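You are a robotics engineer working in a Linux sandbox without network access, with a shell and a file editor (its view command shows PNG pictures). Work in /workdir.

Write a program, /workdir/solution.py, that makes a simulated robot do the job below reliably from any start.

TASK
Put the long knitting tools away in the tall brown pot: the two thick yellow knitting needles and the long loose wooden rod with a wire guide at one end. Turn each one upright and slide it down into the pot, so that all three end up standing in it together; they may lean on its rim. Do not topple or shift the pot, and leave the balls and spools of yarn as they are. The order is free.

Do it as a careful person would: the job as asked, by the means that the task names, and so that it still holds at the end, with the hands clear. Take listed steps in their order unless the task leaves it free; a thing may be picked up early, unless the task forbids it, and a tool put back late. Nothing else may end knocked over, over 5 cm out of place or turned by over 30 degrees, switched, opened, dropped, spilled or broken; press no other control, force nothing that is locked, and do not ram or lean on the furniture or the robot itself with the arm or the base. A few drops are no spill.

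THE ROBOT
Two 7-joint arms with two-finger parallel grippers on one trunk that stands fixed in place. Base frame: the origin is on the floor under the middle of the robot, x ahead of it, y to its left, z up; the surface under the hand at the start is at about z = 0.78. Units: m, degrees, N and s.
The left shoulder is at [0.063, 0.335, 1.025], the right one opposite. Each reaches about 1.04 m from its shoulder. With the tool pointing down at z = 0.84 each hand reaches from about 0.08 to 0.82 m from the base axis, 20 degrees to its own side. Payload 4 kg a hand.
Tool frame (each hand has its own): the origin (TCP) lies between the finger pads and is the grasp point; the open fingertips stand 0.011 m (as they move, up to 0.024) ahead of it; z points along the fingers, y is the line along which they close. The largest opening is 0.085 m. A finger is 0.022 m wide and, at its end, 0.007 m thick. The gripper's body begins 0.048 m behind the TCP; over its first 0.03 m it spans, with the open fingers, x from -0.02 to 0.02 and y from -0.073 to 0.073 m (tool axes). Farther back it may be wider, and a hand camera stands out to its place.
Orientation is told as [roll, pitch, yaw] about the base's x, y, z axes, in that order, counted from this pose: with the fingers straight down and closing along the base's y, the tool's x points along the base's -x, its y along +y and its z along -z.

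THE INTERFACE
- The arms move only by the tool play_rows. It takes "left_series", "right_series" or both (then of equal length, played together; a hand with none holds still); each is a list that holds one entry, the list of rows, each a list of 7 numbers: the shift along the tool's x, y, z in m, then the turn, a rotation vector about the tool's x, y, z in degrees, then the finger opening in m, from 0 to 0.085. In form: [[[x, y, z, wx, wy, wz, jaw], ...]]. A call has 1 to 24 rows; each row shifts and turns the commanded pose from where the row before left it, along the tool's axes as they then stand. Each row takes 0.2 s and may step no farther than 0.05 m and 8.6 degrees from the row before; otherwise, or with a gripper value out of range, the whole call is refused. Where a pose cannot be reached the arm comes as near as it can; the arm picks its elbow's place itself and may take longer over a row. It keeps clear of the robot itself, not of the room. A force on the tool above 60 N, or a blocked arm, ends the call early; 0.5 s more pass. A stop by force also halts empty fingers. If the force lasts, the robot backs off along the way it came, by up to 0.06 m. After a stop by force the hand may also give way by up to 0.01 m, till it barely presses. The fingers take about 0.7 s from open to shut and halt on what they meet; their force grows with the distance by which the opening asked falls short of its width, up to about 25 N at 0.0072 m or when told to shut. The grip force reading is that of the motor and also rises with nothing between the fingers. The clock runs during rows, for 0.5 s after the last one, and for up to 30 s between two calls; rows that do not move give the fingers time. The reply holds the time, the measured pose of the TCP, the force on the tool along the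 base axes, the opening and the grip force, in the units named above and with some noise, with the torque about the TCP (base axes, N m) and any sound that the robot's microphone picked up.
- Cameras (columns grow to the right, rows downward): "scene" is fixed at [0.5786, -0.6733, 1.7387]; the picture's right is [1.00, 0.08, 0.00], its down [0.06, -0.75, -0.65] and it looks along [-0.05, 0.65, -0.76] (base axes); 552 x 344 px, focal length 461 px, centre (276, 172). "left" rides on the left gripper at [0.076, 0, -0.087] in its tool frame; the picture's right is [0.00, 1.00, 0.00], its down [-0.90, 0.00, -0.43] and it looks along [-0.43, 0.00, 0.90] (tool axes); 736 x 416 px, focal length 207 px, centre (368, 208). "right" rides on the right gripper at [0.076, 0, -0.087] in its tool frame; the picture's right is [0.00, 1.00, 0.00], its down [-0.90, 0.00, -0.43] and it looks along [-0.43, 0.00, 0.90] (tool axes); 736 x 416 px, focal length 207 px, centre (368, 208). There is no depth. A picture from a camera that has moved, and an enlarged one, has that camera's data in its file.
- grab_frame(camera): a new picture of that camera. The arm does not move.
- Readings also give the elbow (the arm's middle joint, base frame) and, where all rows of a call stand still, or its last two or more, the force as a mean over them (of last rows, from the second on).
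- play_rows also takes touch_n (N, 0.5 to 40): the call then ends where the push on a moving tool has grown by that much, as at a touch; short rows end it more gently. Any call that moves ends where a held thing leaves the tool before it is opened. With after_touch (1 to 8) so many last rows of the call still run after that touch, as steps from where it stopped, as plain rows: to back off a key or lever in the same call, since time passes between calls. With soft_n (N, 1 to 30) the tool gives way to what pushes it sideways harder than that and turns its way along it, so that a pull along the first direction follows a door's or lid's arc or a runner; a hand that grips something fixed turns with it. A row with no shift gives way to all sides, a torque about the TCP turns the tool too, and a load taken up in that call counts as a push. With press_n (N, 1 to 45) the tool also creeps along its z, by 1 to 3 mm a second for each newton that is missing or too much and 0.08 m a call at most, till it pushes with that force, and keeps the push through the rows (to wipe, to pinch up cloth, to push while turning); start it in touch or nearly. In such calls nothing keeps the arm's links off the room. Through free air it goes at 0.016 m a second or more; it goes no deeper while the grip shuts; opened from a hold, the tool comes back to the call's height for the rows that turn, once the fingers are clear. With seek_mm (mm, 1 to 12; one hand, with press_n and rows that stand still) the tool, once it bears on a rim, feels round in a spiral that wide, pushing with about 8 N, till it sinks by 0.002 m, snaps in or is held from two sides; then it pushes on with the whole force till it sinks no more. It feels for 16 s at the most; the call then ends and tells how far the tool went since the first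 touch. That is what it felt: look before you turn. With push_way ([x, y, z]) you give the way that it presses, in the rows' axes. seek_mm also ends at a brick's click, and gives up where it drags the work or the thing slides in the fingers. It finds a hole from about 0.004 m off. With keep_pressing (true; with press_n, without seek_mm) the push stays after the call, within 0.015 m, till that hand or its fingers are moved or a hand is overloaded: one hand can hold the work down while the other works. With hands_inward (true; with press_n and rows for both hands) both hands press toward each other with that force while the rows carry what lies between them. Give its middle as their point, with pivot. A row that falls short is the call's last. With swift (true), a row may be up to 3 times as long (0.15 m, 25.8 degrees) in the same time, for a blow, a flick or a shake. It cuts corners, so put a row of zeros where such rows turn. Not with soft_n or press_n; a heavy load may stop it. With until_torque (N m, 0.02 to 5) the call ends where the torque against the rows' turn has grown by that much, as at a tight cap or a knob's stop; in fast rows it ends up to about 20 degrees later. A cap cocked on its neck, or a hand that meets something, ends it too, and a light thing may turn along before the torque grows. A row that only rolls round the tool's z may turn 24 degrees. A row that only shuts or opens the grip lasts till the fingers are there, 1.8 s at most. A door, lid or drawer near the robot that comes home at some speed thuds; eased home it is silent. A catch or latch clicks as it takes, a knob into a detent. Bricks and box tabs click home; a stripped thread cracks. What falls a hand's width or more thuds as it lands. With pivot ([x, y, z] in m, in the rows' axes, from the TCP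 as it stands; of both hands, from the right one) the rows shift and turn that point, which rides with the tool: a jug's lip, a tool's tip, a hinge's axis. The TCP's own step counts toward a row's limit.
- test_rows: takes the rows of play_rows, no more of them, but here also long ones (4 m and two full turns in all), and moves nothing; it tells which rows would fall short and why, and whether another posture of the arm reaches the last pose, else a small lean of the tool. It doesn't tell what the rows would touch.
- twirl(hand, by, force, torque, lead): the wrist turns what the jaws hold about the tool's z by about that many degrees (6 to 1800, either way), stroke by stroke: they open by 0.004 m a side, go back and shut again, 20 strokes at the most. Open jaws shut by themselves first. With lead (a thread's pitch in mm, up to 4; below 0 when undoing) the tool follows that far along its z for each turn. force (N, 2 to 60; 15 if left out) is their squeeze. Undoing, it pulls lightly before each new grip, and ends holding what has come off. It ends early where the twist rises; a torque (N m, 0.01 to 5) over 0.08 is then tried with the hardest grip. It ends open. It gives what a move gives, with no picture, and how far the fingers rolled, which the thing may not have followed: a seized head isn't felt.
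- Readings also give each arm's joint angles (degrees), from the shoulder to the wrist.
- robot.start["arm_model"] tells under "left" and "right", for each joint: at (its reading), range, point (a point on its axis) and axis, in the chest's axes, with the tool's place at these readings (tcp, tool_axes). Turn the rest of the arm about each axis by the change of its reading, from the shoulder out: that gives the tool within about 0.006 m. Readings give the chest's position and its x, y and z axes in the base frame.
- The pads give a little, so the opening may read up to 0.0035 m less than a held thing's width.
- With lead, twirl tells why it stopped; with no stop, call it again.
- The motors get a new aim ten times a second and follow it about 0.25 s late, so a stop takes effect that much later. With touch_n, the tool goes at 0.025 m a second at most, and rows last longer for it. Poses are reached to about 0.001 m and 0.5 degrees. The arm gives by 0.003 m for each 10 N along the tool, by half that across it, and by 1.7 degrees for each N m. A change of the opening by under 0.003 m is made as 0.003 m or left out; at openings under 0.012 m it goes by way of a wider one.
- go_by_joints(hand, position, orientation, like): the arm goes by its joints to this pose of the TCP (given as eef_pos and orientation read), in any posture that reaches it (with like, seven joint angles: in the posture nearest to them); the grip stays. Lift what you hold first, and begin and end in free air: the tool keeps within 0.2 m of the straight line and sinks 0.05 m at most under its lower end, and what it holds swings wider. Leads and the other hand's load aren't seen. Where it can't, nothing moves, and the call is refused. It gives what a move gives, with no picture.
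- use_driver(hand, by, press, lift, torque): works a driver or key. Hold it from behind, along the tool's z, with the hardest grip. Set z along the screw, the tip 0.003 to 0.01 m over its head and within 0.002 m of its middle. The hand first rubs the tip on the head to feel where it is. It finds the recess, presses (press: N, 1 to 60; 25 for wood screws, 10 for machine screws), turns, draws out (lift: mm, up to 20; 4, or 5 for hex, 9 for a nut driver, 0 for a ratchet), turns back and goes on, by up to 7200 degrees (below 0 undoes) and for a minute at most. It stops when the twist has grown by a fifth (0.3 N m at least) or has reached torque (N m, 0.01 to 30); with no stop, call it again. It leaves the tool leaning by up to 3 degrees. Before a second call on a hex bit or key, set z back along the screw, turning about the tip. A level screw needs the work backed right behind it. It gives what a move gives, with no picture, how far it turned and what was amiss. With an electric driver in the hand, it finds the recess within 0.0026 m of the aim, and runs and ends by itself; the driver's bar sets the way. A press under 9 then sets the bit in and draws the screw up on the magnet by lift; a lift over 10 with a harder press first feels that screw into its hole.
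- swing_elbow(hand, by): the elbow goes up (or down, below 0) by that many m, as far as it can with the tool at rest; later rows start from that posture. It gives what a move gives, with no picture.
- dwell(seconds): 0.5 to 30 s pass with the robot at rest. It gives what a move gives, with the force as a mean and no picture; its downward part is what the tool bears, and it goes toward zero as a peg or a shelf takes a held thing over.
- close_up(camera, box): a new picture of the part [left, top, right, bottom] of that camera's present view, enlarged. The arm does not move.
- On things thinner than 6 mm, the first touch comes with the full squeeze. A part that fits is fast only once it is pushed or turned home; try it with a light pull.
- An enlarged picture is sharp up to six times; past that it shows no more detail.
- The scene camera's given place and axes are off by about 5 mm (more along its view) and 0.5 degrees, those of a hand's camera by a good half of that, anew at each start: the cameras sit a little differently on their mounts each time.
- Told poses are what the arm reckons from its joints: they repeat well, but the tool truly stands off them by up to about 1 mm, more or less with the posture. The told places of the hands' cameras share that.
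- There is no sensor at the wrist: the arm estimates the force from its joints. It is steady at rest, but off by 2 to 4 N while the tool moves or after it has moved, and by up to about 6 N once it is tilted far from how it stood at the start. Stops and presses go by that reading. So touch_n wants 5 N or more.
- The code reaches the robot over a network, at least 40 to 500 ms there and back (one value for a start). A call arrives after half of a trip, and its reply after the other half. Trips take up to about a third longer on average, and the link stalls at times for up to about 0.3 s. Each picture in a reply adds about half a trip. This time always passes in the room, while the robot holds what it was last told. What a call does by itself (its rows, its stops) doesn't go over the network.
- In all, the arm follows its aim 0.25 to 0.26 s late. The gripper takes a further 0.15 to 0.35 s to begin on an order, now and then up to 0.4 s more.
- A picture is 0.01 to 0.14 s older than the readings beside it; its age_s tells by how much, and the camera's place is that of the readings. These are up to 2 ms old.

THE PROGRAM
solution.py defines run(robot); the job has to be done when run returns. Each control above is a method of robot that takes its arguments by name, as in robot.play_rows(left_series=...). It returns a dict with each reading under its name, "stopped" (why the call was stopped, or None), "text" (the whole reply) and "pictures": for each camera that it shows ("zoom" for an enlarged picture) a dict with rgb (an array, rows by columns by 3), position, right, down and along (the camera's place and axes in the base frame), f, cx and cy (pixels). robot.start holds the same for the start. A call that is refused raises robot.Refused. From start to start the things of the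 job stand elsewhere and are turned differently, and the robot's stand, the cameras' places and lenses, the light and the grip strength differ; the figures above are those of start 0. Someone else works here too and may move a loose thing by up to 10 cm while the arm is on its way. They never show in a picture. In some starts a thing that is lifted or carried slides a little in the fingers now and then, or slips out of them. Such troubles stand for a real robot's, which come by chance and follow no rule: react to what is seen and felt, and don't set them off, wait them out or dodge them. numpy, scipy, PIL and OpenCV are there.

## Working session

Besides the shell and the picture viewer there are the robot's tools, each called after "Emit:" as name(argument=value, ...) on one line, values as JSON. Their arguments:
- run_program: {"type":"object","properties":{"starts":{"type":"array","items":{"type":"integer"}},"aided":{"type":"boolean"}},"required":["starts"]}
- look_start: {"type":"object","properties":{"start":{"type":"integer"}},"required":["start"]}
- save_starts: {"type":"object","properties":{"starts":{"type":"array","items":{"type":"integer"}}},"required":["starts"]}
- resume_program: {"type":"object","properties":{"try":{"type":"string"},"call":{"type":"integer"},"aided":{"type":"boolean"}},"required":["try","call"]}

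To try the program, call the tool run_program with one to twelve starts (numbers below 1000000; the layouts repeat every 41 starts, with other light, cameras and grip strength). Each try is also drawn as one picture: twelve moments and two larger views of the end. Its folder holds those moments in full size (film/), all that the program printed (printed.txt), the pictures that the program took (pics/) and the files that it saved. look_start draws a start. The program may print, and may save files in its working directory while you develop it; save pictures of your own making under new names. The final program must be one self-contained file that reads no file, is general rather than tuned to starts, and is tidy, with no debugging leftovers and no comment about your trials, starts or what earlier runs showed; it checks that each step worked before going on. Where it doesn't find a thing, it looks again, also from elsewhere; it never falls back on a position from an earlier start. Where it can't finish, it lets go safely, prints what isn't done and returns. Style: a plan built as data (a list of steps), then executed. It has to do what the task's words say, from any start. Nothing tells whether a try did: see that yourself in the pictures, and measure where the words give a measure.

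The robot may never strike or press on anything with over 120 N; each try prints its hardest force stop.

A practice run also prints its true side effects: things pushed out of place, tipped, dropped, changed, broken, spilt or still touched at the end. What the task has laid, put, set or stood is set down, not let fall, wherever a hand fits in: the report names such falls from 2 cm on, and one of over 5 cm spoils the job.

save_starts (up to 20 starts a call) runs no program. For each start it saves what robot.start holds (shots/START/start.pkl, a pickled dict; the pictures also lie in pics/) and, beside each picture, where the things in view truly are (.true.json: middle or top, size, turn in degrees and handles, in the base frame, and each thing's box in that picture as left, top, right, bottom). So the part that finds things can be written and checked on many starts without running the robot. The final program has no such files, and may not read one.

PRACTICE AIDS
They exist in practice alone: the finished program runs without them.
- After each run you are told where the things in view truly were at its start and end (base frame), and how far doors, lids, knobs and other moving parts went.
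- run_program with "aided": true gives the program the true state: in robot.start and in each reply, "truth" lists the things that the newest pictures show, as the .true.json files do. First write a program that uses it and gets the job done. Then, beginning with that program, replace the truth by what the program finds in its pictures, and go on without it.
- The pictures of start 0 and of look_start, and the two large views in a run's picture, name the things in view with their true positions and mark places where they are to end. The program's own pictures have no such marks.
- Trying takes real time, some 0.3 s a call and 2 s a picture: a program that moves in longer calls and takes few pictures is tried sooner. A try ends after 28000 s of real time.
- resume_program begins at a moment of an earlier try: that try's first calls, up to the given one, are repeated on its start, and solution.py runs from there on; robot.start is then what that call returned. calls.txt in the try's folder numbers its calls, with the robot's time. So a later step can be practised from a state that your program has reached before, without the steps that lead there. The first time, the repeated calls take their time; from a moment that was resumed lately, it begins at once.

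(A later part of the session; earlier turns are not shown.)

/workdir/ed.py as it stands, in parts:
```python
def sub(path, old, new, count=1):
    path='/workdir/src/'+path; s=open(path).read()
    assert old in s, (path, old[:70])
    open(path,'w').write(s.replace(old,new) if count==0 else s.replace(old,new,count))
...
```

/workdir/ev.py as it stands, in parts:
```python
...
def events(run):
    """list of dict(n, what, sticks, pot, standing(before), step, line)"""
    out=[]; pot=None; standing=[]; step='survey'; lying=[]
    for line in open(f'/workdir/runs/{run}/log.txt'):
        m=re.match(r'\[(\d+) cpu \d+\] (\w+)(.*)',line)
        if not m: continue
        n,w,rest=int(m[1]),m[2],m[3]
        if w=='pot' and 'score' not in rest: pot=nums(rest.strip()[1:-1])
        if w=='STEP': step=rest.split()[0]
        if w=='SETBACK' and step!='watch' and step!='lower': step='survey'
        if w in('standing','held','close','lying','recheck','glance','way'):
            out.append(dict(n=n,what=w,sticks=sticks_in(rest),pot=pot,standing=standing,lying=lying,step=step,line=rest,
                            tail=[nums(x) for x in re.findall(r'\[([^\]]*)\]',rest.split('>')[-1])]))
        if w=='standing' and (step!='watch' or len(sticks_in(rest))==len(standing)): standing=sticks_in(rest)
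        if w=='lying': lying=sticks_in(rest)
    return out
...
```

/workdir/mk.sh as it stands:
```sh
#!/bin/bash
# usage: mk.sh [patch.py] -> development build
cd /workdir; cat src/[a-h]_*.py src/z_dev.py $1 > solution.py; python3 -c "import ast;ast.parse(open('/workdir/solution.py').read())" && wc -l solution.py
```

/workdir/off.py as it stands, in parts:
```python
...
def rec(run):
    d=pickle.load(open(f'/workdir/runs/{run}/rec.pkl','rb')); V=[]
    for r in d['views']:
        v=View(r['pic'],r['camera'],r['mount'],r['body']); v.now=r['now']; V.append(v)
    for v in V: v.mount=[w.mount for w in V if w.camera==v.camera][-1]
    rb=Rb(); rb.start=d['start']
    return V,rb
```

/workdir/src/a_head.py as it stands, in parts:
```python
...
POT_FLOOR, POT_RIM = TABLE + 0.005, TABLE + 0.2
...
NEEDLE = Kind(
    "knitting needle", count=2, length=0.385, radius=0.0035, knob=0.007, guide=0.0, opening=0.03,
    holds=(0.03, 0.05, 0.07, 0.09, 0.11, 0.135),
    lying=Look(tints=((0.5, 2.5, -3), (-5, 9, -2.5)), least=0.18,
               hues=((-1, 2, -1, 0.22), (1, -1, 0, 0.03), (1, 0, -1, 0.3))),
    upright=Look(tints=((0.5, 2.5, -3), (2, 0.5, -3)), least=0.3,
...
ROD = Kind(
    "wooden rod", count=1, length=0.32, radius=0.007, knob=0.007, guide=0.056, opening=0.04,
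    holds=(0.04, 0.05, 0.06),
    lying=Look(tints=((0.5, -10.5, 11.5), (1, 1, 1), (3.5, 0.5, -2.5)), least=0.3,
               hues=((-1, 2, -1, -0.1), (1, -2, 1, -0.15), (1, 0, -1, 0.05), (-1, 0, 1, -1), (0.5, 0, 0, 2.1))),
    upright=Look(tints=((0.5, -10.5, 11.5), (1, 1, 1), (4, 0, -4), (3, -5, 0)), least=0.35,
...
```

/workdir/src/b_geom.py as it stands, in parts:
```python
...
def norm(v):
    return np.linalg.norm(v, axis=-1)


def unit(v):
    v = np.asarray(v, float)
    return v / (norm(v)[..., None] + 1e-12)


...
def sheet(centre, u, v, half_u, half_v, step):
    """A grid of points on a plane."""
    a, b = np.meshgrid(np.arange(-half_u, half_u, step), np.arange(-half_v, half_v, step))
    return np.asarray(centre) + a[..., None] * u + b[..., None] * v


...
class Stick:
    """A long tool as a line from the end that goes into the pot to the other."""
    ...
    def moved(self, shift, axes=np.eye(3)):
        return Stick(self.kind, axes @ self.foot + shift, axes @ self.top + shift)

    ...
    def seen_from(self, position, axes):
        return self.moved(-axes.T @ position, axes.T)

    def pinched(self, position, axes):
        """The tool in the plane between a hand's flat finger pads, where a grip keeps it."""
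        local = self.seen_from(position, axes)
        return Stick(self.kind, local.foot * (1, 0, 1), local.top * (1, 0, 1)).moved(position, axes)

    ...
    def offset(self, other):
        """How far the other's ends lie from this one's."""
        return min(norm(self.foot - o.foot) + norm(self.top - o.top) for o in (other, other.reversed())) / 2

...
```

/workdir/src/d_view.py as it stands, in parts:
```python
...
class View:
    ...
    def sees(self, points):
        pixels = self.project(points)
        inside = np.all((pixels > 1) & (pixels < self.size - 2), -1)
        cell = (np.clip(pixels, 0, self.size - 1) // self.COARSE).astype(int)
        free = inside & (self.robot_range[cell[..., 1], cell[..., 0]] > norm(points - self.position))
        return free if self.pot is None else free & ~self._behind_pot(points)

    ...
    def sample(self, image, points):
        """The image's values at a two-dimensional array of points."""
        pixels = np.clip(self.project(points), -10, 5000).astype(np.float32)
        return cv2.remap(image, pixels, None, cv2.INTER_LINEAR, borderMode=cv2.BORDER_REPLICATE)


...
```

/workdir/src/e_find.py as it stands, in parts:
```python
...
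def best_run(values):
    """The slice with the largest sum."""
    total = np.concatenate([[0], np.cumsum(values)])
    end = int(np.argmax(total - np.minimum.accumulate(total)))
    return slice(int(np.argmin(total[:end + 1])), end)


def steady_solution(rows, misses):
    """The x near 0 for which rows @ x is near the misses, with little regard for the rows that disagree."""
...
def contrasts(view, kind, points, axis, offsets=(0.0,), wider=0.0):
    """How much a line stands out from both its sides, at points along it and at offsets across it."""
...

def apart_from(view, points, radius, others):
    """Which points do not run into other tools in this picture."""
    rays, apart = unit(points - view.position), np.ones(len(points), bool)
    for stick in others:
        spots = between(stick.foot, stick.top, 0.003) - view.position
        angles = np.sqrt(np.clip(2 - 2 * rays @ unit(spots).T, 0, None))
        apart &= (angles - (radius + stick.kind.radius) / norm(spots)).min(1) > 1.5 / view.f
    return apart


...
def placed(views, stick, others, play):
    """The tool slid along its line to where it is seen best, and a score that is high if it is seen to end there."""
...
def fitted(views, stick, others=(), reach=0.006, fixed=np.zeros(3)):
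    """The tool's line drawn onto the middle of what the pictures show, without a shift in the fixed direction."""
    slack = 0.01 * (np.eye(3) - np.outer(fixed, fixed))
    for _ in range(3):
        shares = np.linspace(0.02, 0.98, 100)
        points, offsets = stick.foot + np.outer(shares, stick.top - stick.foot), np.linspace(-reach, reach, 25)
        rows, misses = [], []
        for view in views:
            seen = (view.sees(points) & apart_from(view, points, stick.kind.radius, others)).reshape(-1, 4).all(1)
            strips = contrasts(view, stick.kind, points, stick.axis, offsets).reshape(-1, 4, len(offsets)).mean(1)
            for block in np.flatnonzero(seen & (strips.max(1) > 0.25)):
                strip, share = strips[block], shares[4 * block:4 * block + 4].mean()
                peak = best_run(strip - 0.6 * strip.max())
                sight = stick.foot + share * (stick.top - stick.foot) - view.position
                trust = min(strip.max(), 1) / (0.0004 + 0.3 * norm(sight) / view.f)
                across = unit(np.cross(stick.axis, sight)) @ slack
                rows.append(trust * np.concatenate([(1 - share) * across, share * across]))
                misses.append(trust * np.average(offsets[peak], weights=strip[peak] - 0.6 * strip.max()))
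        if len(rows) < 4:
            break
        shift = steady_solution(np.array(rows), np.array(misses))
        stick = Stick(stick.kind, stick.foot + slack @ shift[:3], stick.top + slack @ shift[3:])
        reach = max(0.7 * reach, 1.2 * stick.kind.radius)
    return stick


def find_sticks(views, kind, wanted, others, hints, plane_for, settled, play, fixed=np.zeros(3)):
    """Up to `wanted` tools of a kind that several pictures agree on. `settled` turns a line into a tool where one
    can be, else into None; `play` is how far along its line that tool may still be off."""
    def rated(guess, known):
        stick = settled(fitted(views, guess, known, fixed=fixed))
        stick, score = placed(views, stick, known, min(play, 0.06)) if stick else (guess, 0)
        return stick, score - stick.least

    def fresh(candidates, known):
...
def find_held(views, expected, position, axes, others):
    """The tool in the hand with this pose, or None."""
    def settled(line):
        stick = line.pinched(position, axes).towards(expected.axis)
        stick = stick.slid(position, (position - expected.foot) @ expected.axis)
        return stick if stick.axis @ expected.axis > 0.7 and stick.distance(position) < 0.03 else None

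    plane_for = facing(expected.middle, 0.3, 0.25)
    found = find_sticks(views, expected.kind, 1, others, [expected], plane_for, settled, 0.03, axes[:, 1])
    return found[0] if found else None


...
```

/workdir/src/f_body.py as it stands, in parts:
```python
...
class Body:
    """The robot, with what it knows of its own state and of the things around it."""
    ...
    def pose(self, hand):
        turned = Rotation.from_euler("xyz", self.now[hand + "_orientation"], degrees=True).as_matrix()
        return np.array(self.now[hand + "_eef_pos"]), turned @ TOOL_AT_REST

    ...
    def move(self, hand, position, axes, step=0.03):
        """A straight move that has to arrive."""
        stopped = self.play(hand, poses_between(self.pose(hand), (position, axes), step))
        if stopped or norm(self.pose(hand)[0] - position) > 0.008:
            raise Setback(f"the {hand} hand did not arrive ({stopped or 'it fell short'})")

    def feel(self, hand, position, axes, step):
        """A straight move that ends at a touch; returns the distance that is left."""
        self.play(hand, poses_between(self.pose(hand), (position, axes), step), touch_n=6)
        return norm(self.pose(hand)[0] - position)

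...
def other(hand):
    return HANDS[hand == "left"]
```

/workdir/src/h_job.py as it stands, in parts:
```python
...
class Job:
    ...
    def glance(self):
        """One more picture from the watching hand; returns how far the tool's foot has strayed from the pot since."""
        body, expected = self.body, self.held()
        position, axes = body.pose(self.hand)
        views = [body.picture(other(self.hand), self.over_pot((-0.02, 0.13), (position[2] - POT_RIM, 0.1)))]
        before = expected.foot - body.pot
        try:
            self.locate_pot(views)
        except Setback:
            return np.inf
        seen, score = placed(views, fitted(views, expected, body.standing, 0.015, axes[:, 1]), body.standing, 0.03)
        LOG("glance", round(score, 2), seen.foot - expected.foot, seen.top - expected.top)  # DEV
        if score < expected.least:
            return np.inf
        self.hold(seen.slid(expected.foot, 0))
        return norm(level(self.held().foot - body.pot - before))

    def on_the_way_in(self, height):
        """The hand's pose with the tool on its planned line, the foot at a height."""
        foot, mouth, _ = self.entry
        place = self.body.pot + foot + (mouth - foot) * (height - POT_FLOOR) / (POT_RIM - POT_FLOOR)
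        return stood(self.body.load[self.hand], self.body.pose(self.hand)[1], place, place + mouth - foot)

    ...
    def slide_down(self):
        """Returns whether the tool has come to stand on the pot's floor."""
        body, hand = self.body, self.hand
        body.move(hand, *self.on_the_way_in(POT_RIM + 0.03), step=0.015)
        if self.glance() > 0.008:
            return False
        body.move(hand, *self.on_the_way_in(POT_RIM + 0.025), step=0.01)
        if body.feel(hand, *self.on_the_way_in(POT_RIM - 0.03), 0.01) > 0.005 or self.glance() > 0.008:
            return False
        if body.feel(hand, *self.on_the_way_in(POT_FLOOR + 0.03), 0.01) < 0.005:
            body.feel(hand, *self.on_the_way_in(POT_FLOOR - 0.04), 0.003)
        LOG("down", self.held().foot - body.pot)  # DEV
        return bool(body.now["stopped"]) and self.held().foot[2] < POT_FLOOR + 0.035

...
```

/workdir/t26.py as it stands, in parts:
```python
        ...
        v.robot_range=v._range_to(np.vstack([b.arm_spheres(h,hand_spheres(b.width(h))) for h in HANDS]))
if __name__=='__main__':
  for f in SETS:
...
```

```bash
cd /workdir; cp -r src src_bak3; cat > t37.py <<'E'
from ev import *
import sys
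def edges(view, kind, points, axis, offsets):
    sight = points - view.position
    across = unit(np.cross(axis, sight))[:, None]
    grid = points[:, None] + across * np.asarray(offsets)[:, None]
    pixel = (PX * norm(sight) / view.f)[:, None, None]
    steps = [norm(cv2.blur(view.sample(view.logs, grid + side * across * (kind.radius + pixel))
                  - view.sample(view.logs, grid + side * across * (kind.radius - pixel)), (1, 3))) for side in (-1, 1)]
    return np.sqrt(steps[0] * steps[1])
def fitted2(views, stick, others=(), reach=0.006, fixed=np.zeros(3)):
    slack = 0.01 * (np.eye(3) - np.outer(fixed, fixed))
    stick=fitted(views,stick,others,reach,fixed); reach=stick.kind.radius*RE
    for _ in range(2):
        shares = np.linspace(0.02, 0.98, 100)
        points, offsets = stick.foot + np.outer(shares, stick.top - stick.foot), np.linspace(-reach, reach, 25)
        rows, misses = [], []
        for view in views:
            seen = (view.sees(points) & apart_from(view, points, stick.kind.radius, others)).reshape(-1, 4).all(1)
            strips = edges(view, stick.kind, points, stick.axis, offsets).reshape(-1, 4, len(offsets)).mean(1)
            for block in np.flatnonzero(seen & (strips.max(1) > 0.1)):
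                strip, share = strips[block], shares[4 * block:4 * block + 4].mean()
                peak = best_run(strip - 0.8 * strip.max())
                sight = stick.foot + share * (stick.top - stick.foot) - view.position
                trust = 1 / (0.0004 + 0.3 * norm(sight) / view.f)
                across = unit(np.cross(stick.axis, sight)) @ slack
                rows.append(trust * np.concatenate([(1 - share) * across, share * across]))
                misses.append(trust * np.average(offsets[peak], weights=strip[peak] - 0.8 * strip.max()))
        if len(rows) < 4:
            break
        shift = steady_solution(np.array(rows), np.array(misses))
        stick = Stick(stick.kind, stick.foot + slack @ shift[:3], stick.top + slack @ shift[3:])
    return stick
PX=0.9; RE=1.0
if __name__=='__main__':
  res={}
  for run in sorted(os.listdir('runs')):
    if run[:3] not in ('013','014'): continue
    V,rb=rec(run); E=events(run)
    for j,e in enumerate(E):
        if e['what']!='held': continue
        idx=[e['n']-3,e['n']-2,e['n']-1]
        for f in E[j+1:]:
            if f['what']=='glance': idx.append(f['n']-1)
            elif f['what']=='held' or f['step'] not in('watch','lower'): break
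        hand=other(V[idx[0]].camera); b=Body(rb); b.now=V[idx[2]].now
        load=e['sticks'][0].seen_from(*b.pose(hand)); out=[]
        for fn in (fitted,fitted2):
            row=[]
            for i in idx:
                v=V[i]; v.pot=e['pot']; b.now=v.now; p,ax=b.pose(hand); s=load.moved(p,ax).pinched(p,ax)
                f=fn([v],s,e['standing'],0.015,ax[:,1]).seen_from(p,ax); n=np.cross(load.axis,(0,1,0))
                row.append(1000*(f.foot-load.foot)@n)
            out.append(np.array(row)); res.setdefault((load.kind.name,fn.__name__),[]).append(np.std(row))
        if load.kind is ROD or max(np.ptp(o) for o in out)>3: print(run,e['n'],load.kind.name[:3],*[np.round(o,1) for o in out])
  for k,v in res.items(): print(k,np.round(np.percentile(v,[50,90,100]),2))
E
python3 t37.py
```

```text
013_start2 49 woo [-7.2  2.8  7.1  4.1] [ 1.8  3.1 -4.4  2.6]
013_start2 53 woo [-5.4 -0.7 -1.7] [-2.8 -1.3 -1.9]
013_start2 56 woo [0.2 0.2 0.5] [-2.  -0.3 -1.3]
013_start2 59 woo [  1.8 -13.2   2.7] [ 1.3 -0.1  1.9]
013_start2 62 woo [-7.4 -2.2 -2.3 -3.  -6.1] [-3.8 -2.4 -2.7 -2.9 -2.6]
013_start3 39 woo [-0.  -0.2 -0.1 -0.7  0. ] [ 1.   1.3  0.5 -0.5  0.1]
013_start4 39 woo [1.4 1.2 0.5 1.9 2.5] [2.1 0.7 1.2 2.2 2.2]
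013_start4 44 woo [-0.3 -0.2 -0.3  0.1  1.4] [1.  0.6 0.8 1.4 1.4]
013_start4 49 woo [ 3.9  3.   4.3  4.3 11.1] [4.2 3.4 4.1 3.8 3.4]
013_start4 54 woo [ 1.1  0.6  0.7 -0.1  3.5] [1.5 1.1 1.2 0.5 1.4]
013_start5 59 woo [ 5.  -2.7  5.4  7.7  5.3] [ 5.7 -3.3  6.3  6.3  6.5]
013_start6 60 woo [-2.2 -0.2 -1.8  0.4  0.2] [-1.2  0.3 -0.7  0.7 -1.7]
013_start7 39 woo [-1.3 -0.6  0.3 -0.1  1.4] [-0.2 -0.   0.1 -0.2 -0.5]
013_start8 115 woo [-1.1  4.5 -0.3  9.9] [8.1 7.6 8.1 7.1]
013_start8 119 woo [ 3.6  1.1 -1.6] [-0.3 -0.8 -0.5]
013_start8 122 woo [1.2 0.8 1.1] [-0.8  0.1 -0.2]
013_start8 125 woo [4.6 1.3 5.1] [3.9 4.  3.7]
013_start8 128 woo [12.2  7.4  9. ] [8.6 8.5 8.5]
013_start8 131 woo [-2.  -0.8 -3.7] [-3.5 -3.2 -3.5]
013_start8 145 woo [-0.6 -0.1 -0.6 -0.2 -0.2] [-0.6 -1.  -0.9  0.1 -0.2]
013_start9 39 woo [-0.4  0.9 -0.2  0.1 -2.1] [-0.4  0.7 -0.1  0.1 -0. ]
014_start12 39 woo [-1.   1.5  0.4 -1.2  9.3] [2.2 2.1 2.6 2.5 2.5]
014_start12 44 woo [ 3.4  0.1 -4.4  0.1 -0.6] [3.  3.4 3.  2.6 3. ]
014_start12 49 woo [-1.8  1.  -4.8 -0.4  5.2] [1.8 2.1 2.3 2.1 2.4]
014_start12 54 woo [-0.6 -4.2  0.7  0.4 18.3] [ 2.9  3.2  3.3  3.2 14.6]
014_start12 59 woo [2.6 3.8 0.2] [3.5 4.3 3.5]
014_start13 39 woo [-0.4 -0.1 -1.  -2.4 -2.9] [-0.9 -0.5 -1.3 -1.8 -2. ]
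014_start13 44 woo [ 0.3 -0.8 -0.4 -2.2 -4.8] [-0.8 -0.7 -1.2 -1.3 -0.9]
014_start14 39 woo [ 0.4  0.3  0.1  0.2 -1.2] [-0.4  0.3  0.3  0.3  0.7]
014_start15 39 woo [ 0.3 -0.2 -0.1  0.5 12.5] [ 0.3  0.2  0.3  0.8 12.9]
014_start15 44 woo [ 0.3 -1.4 -0.3 -0.2 -0.4] [-3.2 -1.9 -1.1 -0.7 -0.6]
014_start16 39 woo [-1.  -0.8 -0.2 -0.5 -1.2] [-3.6 -1.2 -0.4 -0.5 -0.2]
014_start7 39 woo [-0.5 -0.6 -0.3  0.2  0.6] [ 0.5 -1.6  0.2  1.2  0.8]
014_start8 39 woo [ -1.5  -0.4  -0.5  -0.3 -12. ] [ -1.9  -1.9   1.   -2.1 -10.6]
('knitting needle', 'fitted') [0.28 0.51 0.59]
('knitting needle', 'fitted2') [0.38 0.75 1.16]
('wooden rod', 'fitted') [1.56 4.83 7.88]
('wooden rod', 'fitted2') [0.41 3.58 5.01]
```

```bash
cd /workdir; cat > t36.py <<'E'
from t37 import *
ims=[]
for run,n,idx in (('014_start15',39,(39,40)),('014_start8',39,(39,40)),('014_start12',54,(55,)),('013_start5',59,(56,57)),('013_start2',49,(48,))):
  V,rb=rec(run); E=events(run)
  e=[e for e in E if e['what']=='held' and e['n']==n][0]; hand=other(V[n-1].camera)
  b=Body(rb); b.now=V[n-1].now; load=e['sticks'][0].seen_from(*b.pose(hand))
  for i in idx:
    v=V[i]; v.pot=e['pot']; b.now=v.now; s=load.moved(*b.pose(hand)); ax=b.pose(hand)[1]
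    across=unit(np.cross(s.axis,s.middle-v.position)); print(run,i,abs(across@ax[:,1]))
    g=sheet(s.middle,across,s.axis,0.024,0.19,0.0004)
    im=v.sample(v.rgb,g).copy(); im[::8,60]=(255,0,0)
    pts=g[:,60]
    c=edges(v,ROD,pts[::8],s.axis,np.linspace(-.024,.024,120))
    c=cv2.resize(np.clip(c*200,0,255).astype(np.uint8),im.shape[1::-1],interpolation=cv2.INTER_NEAREST); c=np.dstack([c]*3); c[::8,60]=(255,0,0)
    ims.append(np.hstack([im,c]))
cv2.imwrite('v/a.png',np.hstack(ims)[...,::-1])
E
python3 t36.py
```

```text
014_start15 39 0.15645956811828124
014_start15 40 0.15778671309069606
014_start8 39 0.23322972414586857
014_start8 40 0.23554793620584424
014_start12 55 0.518782611731827
013_start5 56 0.4227324224361885
013_start5 57 0.1170283998932539
013_start2 48 0.03567555480225448
```

View /workdir/v/a.png

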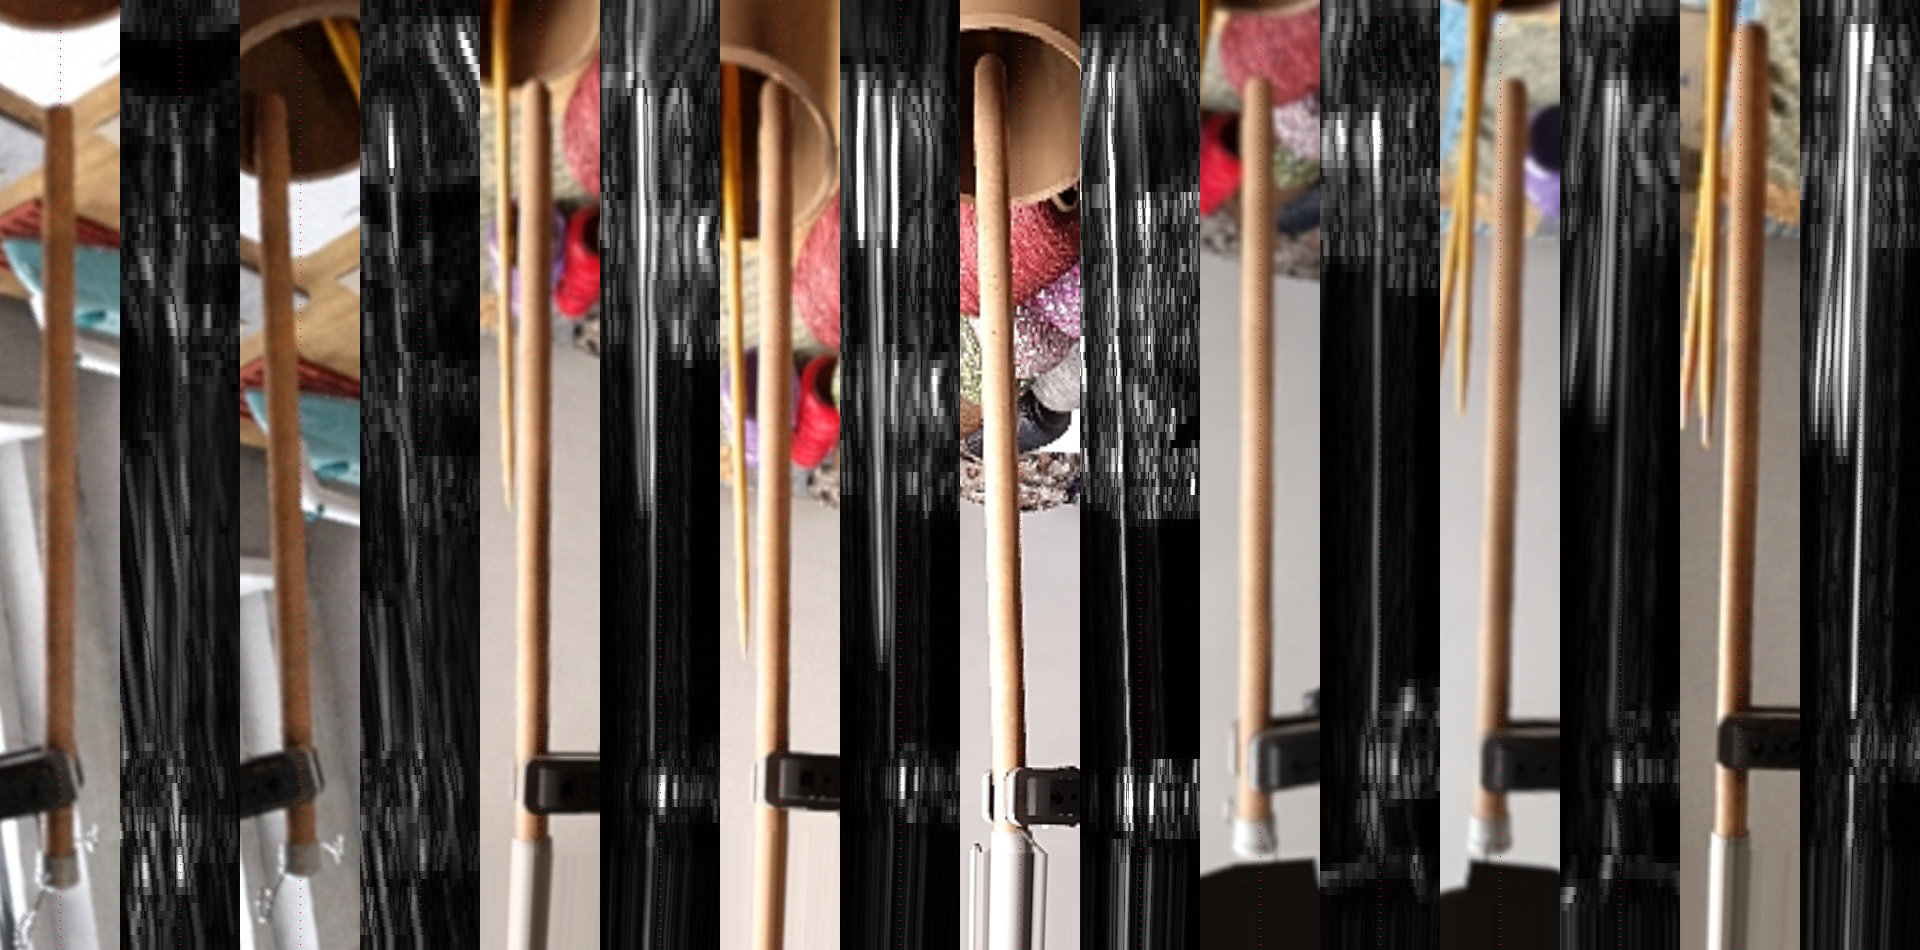

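```bash
cd /workdir; cat ed.py; cat > e1.py <<'E'
from ed import *
sub('e_find', '''def apart_from(view''', '''def edges(view, kind, points, axis, offsets):
    """How sharply the colour changes at both sides of a tool, at points along a line and at offsets across it."""
    sight = points - view.position
    across, pixel = unit(np.cross(axis, sight))[:, None], (norm(sight) / view.f)[:, None, None]
    sides = [points[:, None] + across * (offsets[:, None] + side * kind.radius) for side in (-1, 1)]
    steps = [view.sample(view.logs, side + pixel * across) - view.sample(view.logs, side - pixel * across)
             for side in sides]
    return 2.5 * np.sqrt(np.prod([norm(cv2.blur(step, (1, 3))) for step in steps], 0))


def apart_from(view''')
sub('e_find', "reach=0.006, fixed=np.zeros(3)):", "reach=0.006, fixed=np.zeros(3), measure=contrasts):")
sub('e_find', "strips = contrasts(view, stick.kind", "strips = measure(view, stick.kind")
sub('e_find', '''def find_sticks(''', '''def centred(views, stick, others, fixed):
    """The rod is wide and often lit from one side, so its edges tell its middle better than its colour does."""
    return fitted(views, stick, others, stick.kind.radius, fixed, edges) if stick.kind is ROD else stick


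def find_sticks(''')
sub('e_find', "    return found[0] if found else None\n", "    return centred(views, found[0], others, axes[:, 1]) if found else None\n")
E
python3 e1.py; cat > t37.py <<'E'
from ev import *
import sys
def fitted2(views, stick, others, reach, fixed):
    return centred(views,fitted(views,stick,others,reach,fixed),others,fixed)
if __name__=='__main__':
  res={}
  for run in sorted(os.listdir('runs')):
    if run[:3] not in ('013','014'): continue
    V,rb=rec(run); E=events(run)
    for j,e in enumerate(E):
        if e['what']!='held' or e['sticks'][0].kind is not ROD: continue
        idx=[e['n']-3,e['n']-2,e['n']-1]
        for f in E[j+1:]:
            if f['what']=='glance': idx.append(f['n']-1)
            elif f['what']=='held' or f['step'] not in('watch','lower'): break
        hand=other(V[idx[0]].camera); b=Body(rb); b.now=V[idx[2]].now
        load=e['sticks'][0].seen_from(*b.pose(hand)); out=[]
        for fn in (fitted,fitted2):
            row=[]
            for i in idx:
                v=V[i]; v.pot=e['pot']; b.now=v.now; p,ax=b.pose(hand); s=load.moved(p,ax).pinched(p,ax)
                f=fn([v],s,e['standing'],0.015,ax[:,1]).seen_from(p,ax); n=np.cross(load.axis,(0,1,0))
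                row.append(1000*(f.foot-load.foot)@n)
            out.append(np.array(row)); res.setdefault((load.kind.name,fn.__name__),[]).append(np.std(row))
        print(run,e['n'],load.kind.name[:3],*[np.round(o,1) for o in out])
  for k,v in res.items(): print(k,np.round(np.percentile(v,[50,90,100]),2))
E
python3 t37.py
```

```text
def sub(path, old, new, count=1):
    path='/workdir/src/'+path; s=open(path).read()
    assert old in s, (path, old[:70])
    open(path,'w').write(s.replace(old,new) if count==0 else s.replace(old,new,count))
def cut(path, a, b, new):
    path='/workdir/src/'+path; s=open(path).read(); i=s.index(a); j=s.index(b,i) if b else len(s)
    open(path,'w').write(s[:i]+new+s[j:])Traceback (most recent call last):
  File "/workdir/e1.py", line 2, in <module>
    sub('e_find', '''def apart_from(view''', '''def edges(view, kind, points, axis, offsets):
    ~~~^^^^^^^^^^^^^^^^^^^^^^^^^^^^^^^^^^^^^^^^^^^^^^^^^^^^^^^^^^^^^^^^^^^^^^^^^^^^^^^^^^^^^^
        """How sharply the colour changes at both sides of a tool, at points along a line and at offsets across it."""
        ^^^^^^^^^^^^^^^^^^^^^^^^^^^^^^^^^^^^^^^^^^^^^^^^^^^^^^^^^^^^^^^^^^^^^^^^^^^^^^^^^^^^^^^^^^^^^^^^^^^^^^^^^^^^^^
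    ...<7 lines>...
    
    
    def apart_from(view''')
    ^^^^^^^^^^^^^^^^^^^^^^^
  File "/workdir/ed.py", line 2, in sub
    path='/workdir/src/'+path; s=open(path).read()
                                 ~~~~^^^^^^
FileNotFoundError: [Errno 2] No such file or directory: '/workdir/src/e_find'
Traceback (most recent call last):
  File "/workdir/t37.py", line 22, in <module>
    f=fn([v],s,e['standing'],0.015,ax[:,1]).seen_from(p,ax); n=np.cross(load.axis,(0,1,0))
      ~~^^^^^^^^^^^^^^^^^^^^^^^^^^^^^^^^^^^
  File "/workdir/t37.py", line 4, in fitted2
    return centred(views,fitted(views,stick,others,reach,fixed),others,fixed)
           ^^^^^^^
NameError: name 'centred' is not defined
```

```bash
cd /workdir; sed -i "s#path='/workdir/src/'+path;#path='/workdir/src/'+path.removesuffix('.py')+'.py';#" ed.py; python3 e1.py; python3 t37.py
```

```text
013_start2 49 woo [-7.2  2.8  7.1  4.1] [ 1.6  3.  -5.8  2.6]
013_start2 53 woo [-5.4 -0.7 -1.7] [-3.  -1.4 -1.8]
013_start2 56 woo [0.2 0.2 0.5] [-1.9 -0.4 -1.3]
013_start2 59 woo [  1.8 -13.2   2.7] [  1.3 -17.    1.9]
013_start2 62 woo [-7.4 -2.2 -2.3 -3.  -6.1] [-3.7 -2.3 -2.7 -2.9 -2.5]
013_start3 39 woo [-0.  -0.2 -0.1 -0.7  0. ] [ 0.9  0.2 -0.1 -0.6  0.2]
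013_start4 39 woo [1.4 1.2 0.5 1.9 2.5] [1.8 1.4 2.3 2.1 2.1]
013_start4 44 woo [-0.3 -0.2 -0.3  0.1  1.4] [1.1 0.6 0.7 1.4 1.4]
013_start4 49 woo [ 3.9  3.   4.3  4.3 11.1] [4.2 3.5 4.1 3.6 3.5]
013_start4 54 woo [ 1.1  0.6  0.7 -0.1  3.5] [1.6 1.3 1.2 0.6 1.5]
013_start5 59 woo [ 5.  -2.7  5.4  7.7  5.3] [ 5.7 -1.8  6.2  6.   6.5]
013_start6 60 woo [-2.2 -0.2 -1.8  0.4  0.2] [-1.1  8.7 -1.   7.2  4.1]
013_start7 39 woo [-1.3 -0.6  0.3 -0.1  1.4] [-0.1 -2.3 -0.4 -0.3 -0.5]
013_start8 115 woo [-1.1  4.5 -0.3  9.9] [8.8 7.5 7.3 7.3]
013_start8 119 woo [ 3.6  1.1 -1.6] [-0.2 -0.8 -0.3]
013_start8 122 woo [1.2 0.8 1.1] [-0.3  0.6 -0. ]
013_start8 125 woo [4.6 1.3 5.1] [4.1 4.  4.1]
013_start8 128 woo [12.2  7.4  9. ] [9.4 8.6 9. ]
013_start8 131 woo [-2.  -0.8 -3.7] [-3.2 -3.  -3.5]
013_start8 145 woo [-0.6 -0.1 -0.6 -0.2 -0.2] [-0.7 -1.  -0.8  0.  -0.1]
013_start9 39 woo [-0.4  0.9 -0.2  0.1 -2.1] [-1.1  0.7 -0.1  0.  -0. ]
014_start12 39 woo [-1.   1.5  0.4 -1.2  9.3] [2.2 2.1 2.6 2.4 2.7]
014_start12 44 woo [ 3.4  0.1 -4.4  0.1 -0.6] [3.6 3.2 3.2 2.6 2.9]
014_start12 49 woo [-1.8  1.  -4.8 -0.4  5.2] [1.7 2.1 2.2 2.  2.4]
014_start12 54 woo [-0.6 -4.2  0.7  0.4 18.3] [ 2.7  3.1  3.2  3.2 14.5]
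014_start12 59 woo [2.6 3.8 0.2] [3.5 4.7 3.5]
014_start13 39 woo [-0.4 -0.1 -1.  -2.4 -2.9] [ -0.7  -0.7  -1.4 -10.3  -3.9]
014_start13 44 woo [ 0.3 -0.8 -0.4 -2.2 -4.8] [-0.8 -0.8 -1.2 -1.4 -0.9]
014_start14 39 woo [ 0.4  0.3  0.1  0.2 -1.2] [-0.6  0.3  0.2  0.2  0.6]
014_start15 39 woo [ 0.3 -0.2 -0.1  0.5 12.5] [-0.3 -0.   0.4  0.9 13.2]
014_start15 44 woo [ 0.3 -1.4 -0.3 -0.2 -0.4] [-1.9 -1.8 -0.8 -0.7 -0.4]
014_start16 39 woo [-1.  -0.8 -0.2 -0.5 -1.2] [-6.  -1.9 -0.3 -0.5 -0.1]
014_start7 39 woo [-0.5 -0.6 -0.3  0.2  0.6] [ 0.3 -0.9  0.   0.8  0.8]
014_start8 39 woo [ -1.5  -0.4  -0.5  -0.3 -12. ] [ -1.9  -2.   -1.8  -8.3 -10.1]
('wooden rod', 'fitted') [1.56 4.83 7.88]
('wooden rod', 'fitted2') [0.53 3.94 8.74]
```

```bash
cd /workdir; cp src_bak3/e_find.py src/e_find.py; cat > e1.py <<'E'
from ed import *
sub('e_find', '''def apart_from(view''', '''def edges(view, kind, points, axis, offsets):
    """How sharply the colour changes at both sides of a tool, at points along a line and at offsets across it."""
    sight = points - view.position
    across, pixel = unit(np.cross(axis, sight))[:, None], (norm(sight) / view.f)[:, None, None]
    sides = [points[:, None] + across * (offsets[:, None] + side * kind.radius) for side in (-1, 1)]
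    steps = [view.sample(view.logs, side + pixel * across) - view.sample(view.logs, side - pixel * across)
             for side in sides]
    return np.sqrt(np.prod([norm(cv2.blur(step, (1, 3))) for step in steps], 0))


def apart_from(view''')
sub('e_find', '''def find_sticks(''', '''def pivoted(views, stick, others, fixed):
    """A held tool, turned between the pads to where it is seen. The rod's shading is uneven, so its edges count."""
    if stick.kind is NEEDLE:
        return fitted(views, stick, others, 0.015, fixed)
    step, free, shares = 0.0005, unit(np.cross(stick.axis, fixed)), np.linspace(0.02, 0.98, 100)
    points, shifts = stick.foot + np.outer(shares, stick.top - stick.foot), sheet((0, 0), *np.eye(2), 0.025, 0.008, step)
    total = -20 * norm(shifts)
    for view in views:
        seen = view.sees(points) & apart_from(view, points, stick.kind.radius, others)
        strips = np.tanh(GAIN * edges(view, stick.kind, points, stick.axis, step * np.arange(-50, 51)))
        across = unit(np.cross(stick.axis, stick.middle - view.position)) @ free
        columns = np.round(shifts @ (1 - shares, shares) * across / step).astype(int) + 50
        total += strips[np.arange(len(points)), columns] @ seen
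    foot, top = shifts.reshape(-1, 2)[np.argmax(total)]
    return Stick(stick.kind, stick.foot + foot * free, stick.top + top * free)


def find_sticks(''')
sub('e_find', "    return found[0] if found else None\n", "    return pivoted(views, found[0], others, axes[:, 1]) if found else None\n")
E
python3 e1.py; sed -i 's/return centred(views,fitted(views,stick,others,reach,fixed),others,fixed)/return pivoted(views,stick,others,fixed)/; s/^import sys/import sys; G["GAIN"]=float(sys.argv[1])/' t37.py; python3 t37.py 4 > o1 & python3 t37.py 8 >o2; wait; paste <(cut -c1-14 o1) <(sed 's/.*\] \[/[/' o1) <(sed 's/.*\] \[/[/' o2) | column -t -s$'\t'
```

```text
bash: column: command not found
```

```bash
cd /workdir; paste <(cut -c1-14 o1) <(sed 's/.*\] \[/[/' o1) <(sed 's/.*\] \[/[/' o2)
```

```text
013_start2 49 	[2.  2.  2.  2.5]	[1.5 1.  1.5 2. ]
013_start2 53 	[-2.  -1.5 -2. ]	[-2. -2. -3.]
013_start2 56 	[-2.  -0.5 -1. ]	[-1.5 -0.5 -0.5]
013_start2 59 	[0.5 1.  1.5]	[0.  1.5 1. ]
013_start2 62 	[-5.  -2.5 -3.  -2.5 -2.5]	[-5.5 -2.5 -3.  -2.5 -4. ]
013_start3 39 	[ 1.  -3.   0.5 -0.5  1. ]	[ 1.5 -2.5  0.5 -0.5  0.5]
013_start4 39 	[2.5 1.  1.5 2.5 3. ]	[1.  0.5 1.5 5.  3.5]
013_start4 44 	[0.5 0.5 0.5 0.5 2. ]	[0.  0.5 0.5 0.5 1. ]
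013_start4 49 	[4.  3.5 5.  3.5 3.5]	[2.5 3.  3.5 3.  3.5]
013_start4 54 	[1.5 1.  1.5 1.  1.5]	[0.5 1.  1.  1.  1.5]
013_start5 59 	[5.5 6.5 6.5 7.  6.5]	[7.  6.5 7.  6.5 5.5]
013_start6 60 	[-2.   0.  -2.  -0.5 -0. ]	[-1.5 -0.5 -0.  -0.5 -0. ]
013_start7 39 	[-0.5  0.5 -0.5 -1.  -0.5]	[-1.   0.  -0.5 -1.   0. ]
013_start8 115	[6.5 7.5 5.  6.5]	[7.5 5.  5.  6.5]
013_start8 119	[-0.5 -0.  -0.5]	[-1.  -0.  -0.5]
013_start8 122	[1.  4.  1.5]	[1.5 4.  1.5]
013_start8 125	[5.  3.5 3.5]	[5.  3.5 3.5]
013_start8 128	[7. 8. 8.]	[6.5 8.  8. ]
013_start8 131	[  4.5 -21.    3. ]	[  4.5 -21.    3. ]
013_start8 145	[-0.5 -0.5 -1.  -0.5 -0.5]	[-0.5 -0.  -1.  -0.5 -0.5]
013_start9 39 	[-0.5  0.5  0.5  1.  -0. ]	[-1.   1.5  0.5  0.5  0.5]
014_start12 39	[1.5 2.  1.5 2.  2.5]	[1.  1.5 1.5 2.5 2. ]
014_start12 44	[2.5 2.5 2.5 1.5 3. ]	[2.  2.5 2.  1.5 2. ]
014_start12 49	[1.  2.  1.5 1.5 2. ]	[1.  1.5 1.  1.  1.5]
014_start12 54	[ 2.5  3.   4.   3.  14.5]	[ 2.5  2.   3.   3.  13.5]
014_start12 59	[3.5 3.5 3. ]	[3.5 3.5 2.5]
014_start13 39	[-1.5 -1.  -1.5 -2.  -2.5]	[-1.5 -1.  -1.5 -1.5 -2. ]
014_start13 44	[ 0.  -1.  -1.5 -1.5 -2. ]	[-2.5 -1.   0.5 -1.5 -1.5]
014_start14 39	[ 0.5  1.  -0.   1.  -0.5]	[-1.   2.  -0.5  1.   1.5]
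014_start15 39	[ 0.  -2.5  1.   1.5 13. ]	[-2.  -2.5  3.   1.5 12.5]
014_start15 44	[-2.5 -2.  -1.  -1.  -0.5]	[-2.5 -2.5 -1.  -1.5 -0.5]
014_start16 39	[-2.  -0.5  1.   0.   0. ]	[-3.  -0.   1.5  0.5  0. ]
014_start7 39 	[ 0.  -2.5 -0.  -0.5  1.5]	[ 1.  -2.5 -0.  -0.5  0. ]
014_start8 39 	[-2.5 -2.  -2.  -3.  -1.5]	[-1.5 -2.  -2.  -2.5 -1. ]
('wooden rod',	('wooden rod', 'fitted') [1.56 4.83 7.88]	('wooden rod', 'fitted') [1.56 4.83 7.88]
('wooden rod',	('wooden rod', 'fitted2') [ 0.58  1.45 11.68]	('wooden rod', 'fitted2') [ 0.59  1.63 11.68]
```

```bash
cd /workdir; cat > e1.py <<'E'
from ed import *
sub('e_find', "np.tanh(GAIN * edges", "np.tanh(4 * edges")
sub('h_job', "seen, score = placed(views, fitted(views, expected, body.standing, 0.015, axes[:, 1]), body.standing, 0.03)",
 "seen, score = placed(views, pivoted(views, expected, body.standing, axes[:, 1]), body.standing, 0.03)")
sub('h_job', '''        if self.glance() > 0.008:
            return False
        body.move(hand, *self.on_the_way_in(POT_RIM + 0.025), step=0.01)
        if body.feel(hand, *self.on_the_way_in(POT_RIM - 0.03), 0.01) > 0.005 or self.glance() > 0.008:
            return False
        if body.feel(hand, *self.on_the_way_in(POT_FLOOR + 0.03), 0.01) < 0.005:
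            body.feel(hand, *self.on_the_way_in(POT_FLOOR - 0.04), 0.003)
''', '''        if self.glance() > 0.008:
            return False
        body.move(hand, *self.on_the_way_in(POT_RIM + 0.025), step=0.01)
        if body.feel(hand, *self.on_the_way_in(POT_RIM - 0.03), 0.01) > 0.005 or self.glance() > 0.016:
            return False
        for height, step in ((POT_RIM - 0.035, 0.005), (POT_FLOOR + 0.03, 0.01), (POT_FLOOR - 0.04, 0.003)):
            if body.feel(hand, *self.on_the_way_in(height), step) > 0.005:
                break
''')
E
python3 e1.py; grep -n "" src/h_job.py | sed -n 255,300p
```

```text
255:
256:    def glance(self):
257:        """One more picture from the watching hand; returns how far the tool's foot has strayed from the pot since."""
258:        body, expected = self.body, self.held()
259:        position, axes = body.pose(self.hand)
260:        views = [body.picture(other(self.hand), self.over_pot((-0.02, 0.13), (position[2] - POT_RIM, 0.1)))]
261:        before = expected.foot - body.pot
262:        try:
263:            self.locate_pot(views)
264:        except Setback:
265:            return np.inf
266:        seen, score = placed(views, pivoted(views, expected, body.standing, axes[:, 1]), body.standing, 0.03)
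267:        LOG("glance", round(score, 2), seen.foot - expected.foot, seen.top - expected.top)  # DEV
268:        if score < expected.least:
269:            return np.inf
270:        self.hold(seen.slid(expected.foot, 0))
271:        return norm(level(self.held().foot - body.pot - before))
272:
273:    def on_the_way_in(self, height):
274:        """The hand's pose with the tool on its planned line, the foot at a height."""
275:        foot, mouth, _ = self.entry
276:        place = self.body.pot + foot + (mouth - foot) * (height - POT_FLOOR) / (POT_RIM - POT_FLOOR)
277:        return stood(self.body.load[self.hand], self.body.pose(self.hand)[1], place, place + mouth - foot)
278:
279:    def lower(self):
280:        """Slides the tool down to the floor of the pot; if that fails, draws it out and measures anew."""
281:        body, hand = self.body, self.hand
282:        for _ in range(4):
283:            self.entry = way_in(body, hand, leave_room=len(self.missing()) > 1)
284:            if self.entry is None:
285:                break
286:            if self.slide_down():
287:                return
288:            (position, axes), held = body.pose(hand), self.held()
289:            body.move(hand, position + held.axis * max(POT_RIM + HOVER - held.foot[2], 0) / held.axis[2], axes, 0.015)
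290:            self.watch()
291:        raise Setback("no way into the pot was found")
292:
293:    def slide_down(self):
294:        """Returns whether the tool has come to stand on the pot's floor."""
295:        body, hand = self.body, self.hand
296:        body.move(hand, *self.on_the_way_in(POT_RIM + 0.03), step=0.015)
297:        if self.glance() > 0.008:
298:            return False
299:        body.move(hand, *self.on_the_way_in(POT_RIM + 0.025), step=0.01)
300:        if body.feel(hand, *self.on_the_way_in(POT_RIM - 0.03), 0.01) > 0.005 or self.glance() > 0.016:
```

```bash
cd /workdir; cat > t38.py <<'E'
from ev import *
import sys
for run in sorted(os.listdir('runs')):
    if run[:3] not in sys.argv[1:]: continue
    E=events(run); pots=np.array([e['pot'] for e in E if e['pot'] is not None])
    d=[round(min([o.offset(s) for o in e['lying'] if o.kind is s.kind],default=9),3) for e in E if e['what']=='close' for s in e['sticks']]
    h=[np.round(1000*norm(e['tail'][0])).astype(int).item() for e in E if e['what']=='held']
    g=[np.round(1000*norm(e['tail'][0])).astype(int).item() for e in E if e['what']=='glance']
    print(run,'pot',np.round(np.ptp(pots,axis=0)[:2],3),'close',np.array(d),'held',h,'gl',g)
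E
python3 t38.py 012 013 014; ls runs/014_start7
```

```text
012_start0 pot [0.001 0.005] close [0.009 0.011 0.003 0.012] held [18, 5, 42, 12] gl [3, 4, 0, 10, 1, 1]
012_start10 pot [0.001 0.003] close [0.01  0.012 0.012 0.014 0.006] held [12, 30, 36, 12] gl [0, 1, 0, 4, 21, 18]
012_start11 pot [0.001 0.002] close [0.004 0.005 0.003 0.008] held [2, 4, 27] gl [6, 1, 3, 6, 6, 9]
012_start19 pot [0.001 0.003] close [0.006 0.009 0.003 0.037 0.003 0.006] held [9, 6, 18] gl [0, 12, 0, 1, 3, 6]
013_start2 pot [0.005 0.005] close [0.008 0.008 0.007 0.009 0.004] held [4, 7, 40, 37, 31, 25, 23] gl [0, 1, 3, 1, 23, 15, 12]
013_start3 pot [0.002 0.003] close [0.009 0.01  0.007 0.006] held [6, 9, 6] gl [0, 4, 3, 3, 3, 7]
013_start4 pot [0.002 0.003] close [0.009 0.012 0.012 0.003] held [15, 15, 34, 33, 14, 8] gl [0, 1, 3, 4, 30, 24, 3, 13, 12, 11, 6, 8]
013_start5 pot [0.005 0.002] close [0.008 0.001 0.011 0.01  0.004 0.006] held [7, 2, 20] gl [0, 1, 3, 3, 30, 9]
013_start6 pot [0.003 0.001] close [0.009 0.013 0.013 0.004] held [6, 12, 8] gl [0, 4, 3, 10, 6, 15]
013_start7 pot [0.003 0.002] close [0.005 0.009 0.002 0.008] held [8, 3, 2] gl [0, 1, 3, 1, 0, 21]
013_start8 pot [0.003 0.01 ] close [0.006 0.067 0.015 0.005 0.058 0.008 0.1   0.01  0.004 0.007] held [14, 25, 16, 26, 12, 14, 7, 17, 15] gl [3, 1, 0, 4, 34, 15, 0]
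013_start9 pot [0.001 0.006] close [0.006 0.007 0.006 0.006] held [3, 18, 7] gl [1, 4, 0, 1, 9, 13]
014_start12 pot [0.003 0.004] close [0.013 0.013 0.009 0.004] held [18, 14, 5, 11, 7, 7, 8] gl [0, 7, 0, 7, 24, 22, 6, 9, 6, 15, 2, 17]
014_start13 pot [0.001 0.004] close [0.006 0.013 0.004 0.006] held [10, 3, 30, 15] gl [3, 1, 0, 0, 2, 32, 3, 1]
014_start14 pot [0.001 0.001] close [0.007 0.018 0.012 0.003] held [6, 22, 32] gl [0, 1, 3, 9, 3, 2]
014_start15 pot [0.004 0.004] close [0.004 0.016 0.004 0.007] held [9, 3, 17, 1] gl [3, 1, 3, 1, 3, 13, 3, 1]
014_start16 pot [0.002 0.004] close [0.008 0.015 0.005 0.004] held [2, 4, 26] gl [0, 1, 0, 1, 30, 19]
014_start7 pot [0.001 0.002] close [0.006 0.012 0.002 0.007] held [9, 2, 2] gl [3, 1, 3, 1, 6, 7]
014_start8 pot [0.002 0.004] close [0.004 0.007 0.006 0.004] held [7, 6, 9] gl [0, 4, 0, 1, 9, 4]
014_start9 pot [0.001 0.004] close [0.008 0.011 0.01 ] held [11] gl [0, 6]
calls.txt
film
film.png
log.txt
pics
printed.txt
rec.pkl
solution.py
```

```bash
cd /workdir; ./mk.sh
```

```text
1718 solution.py
```

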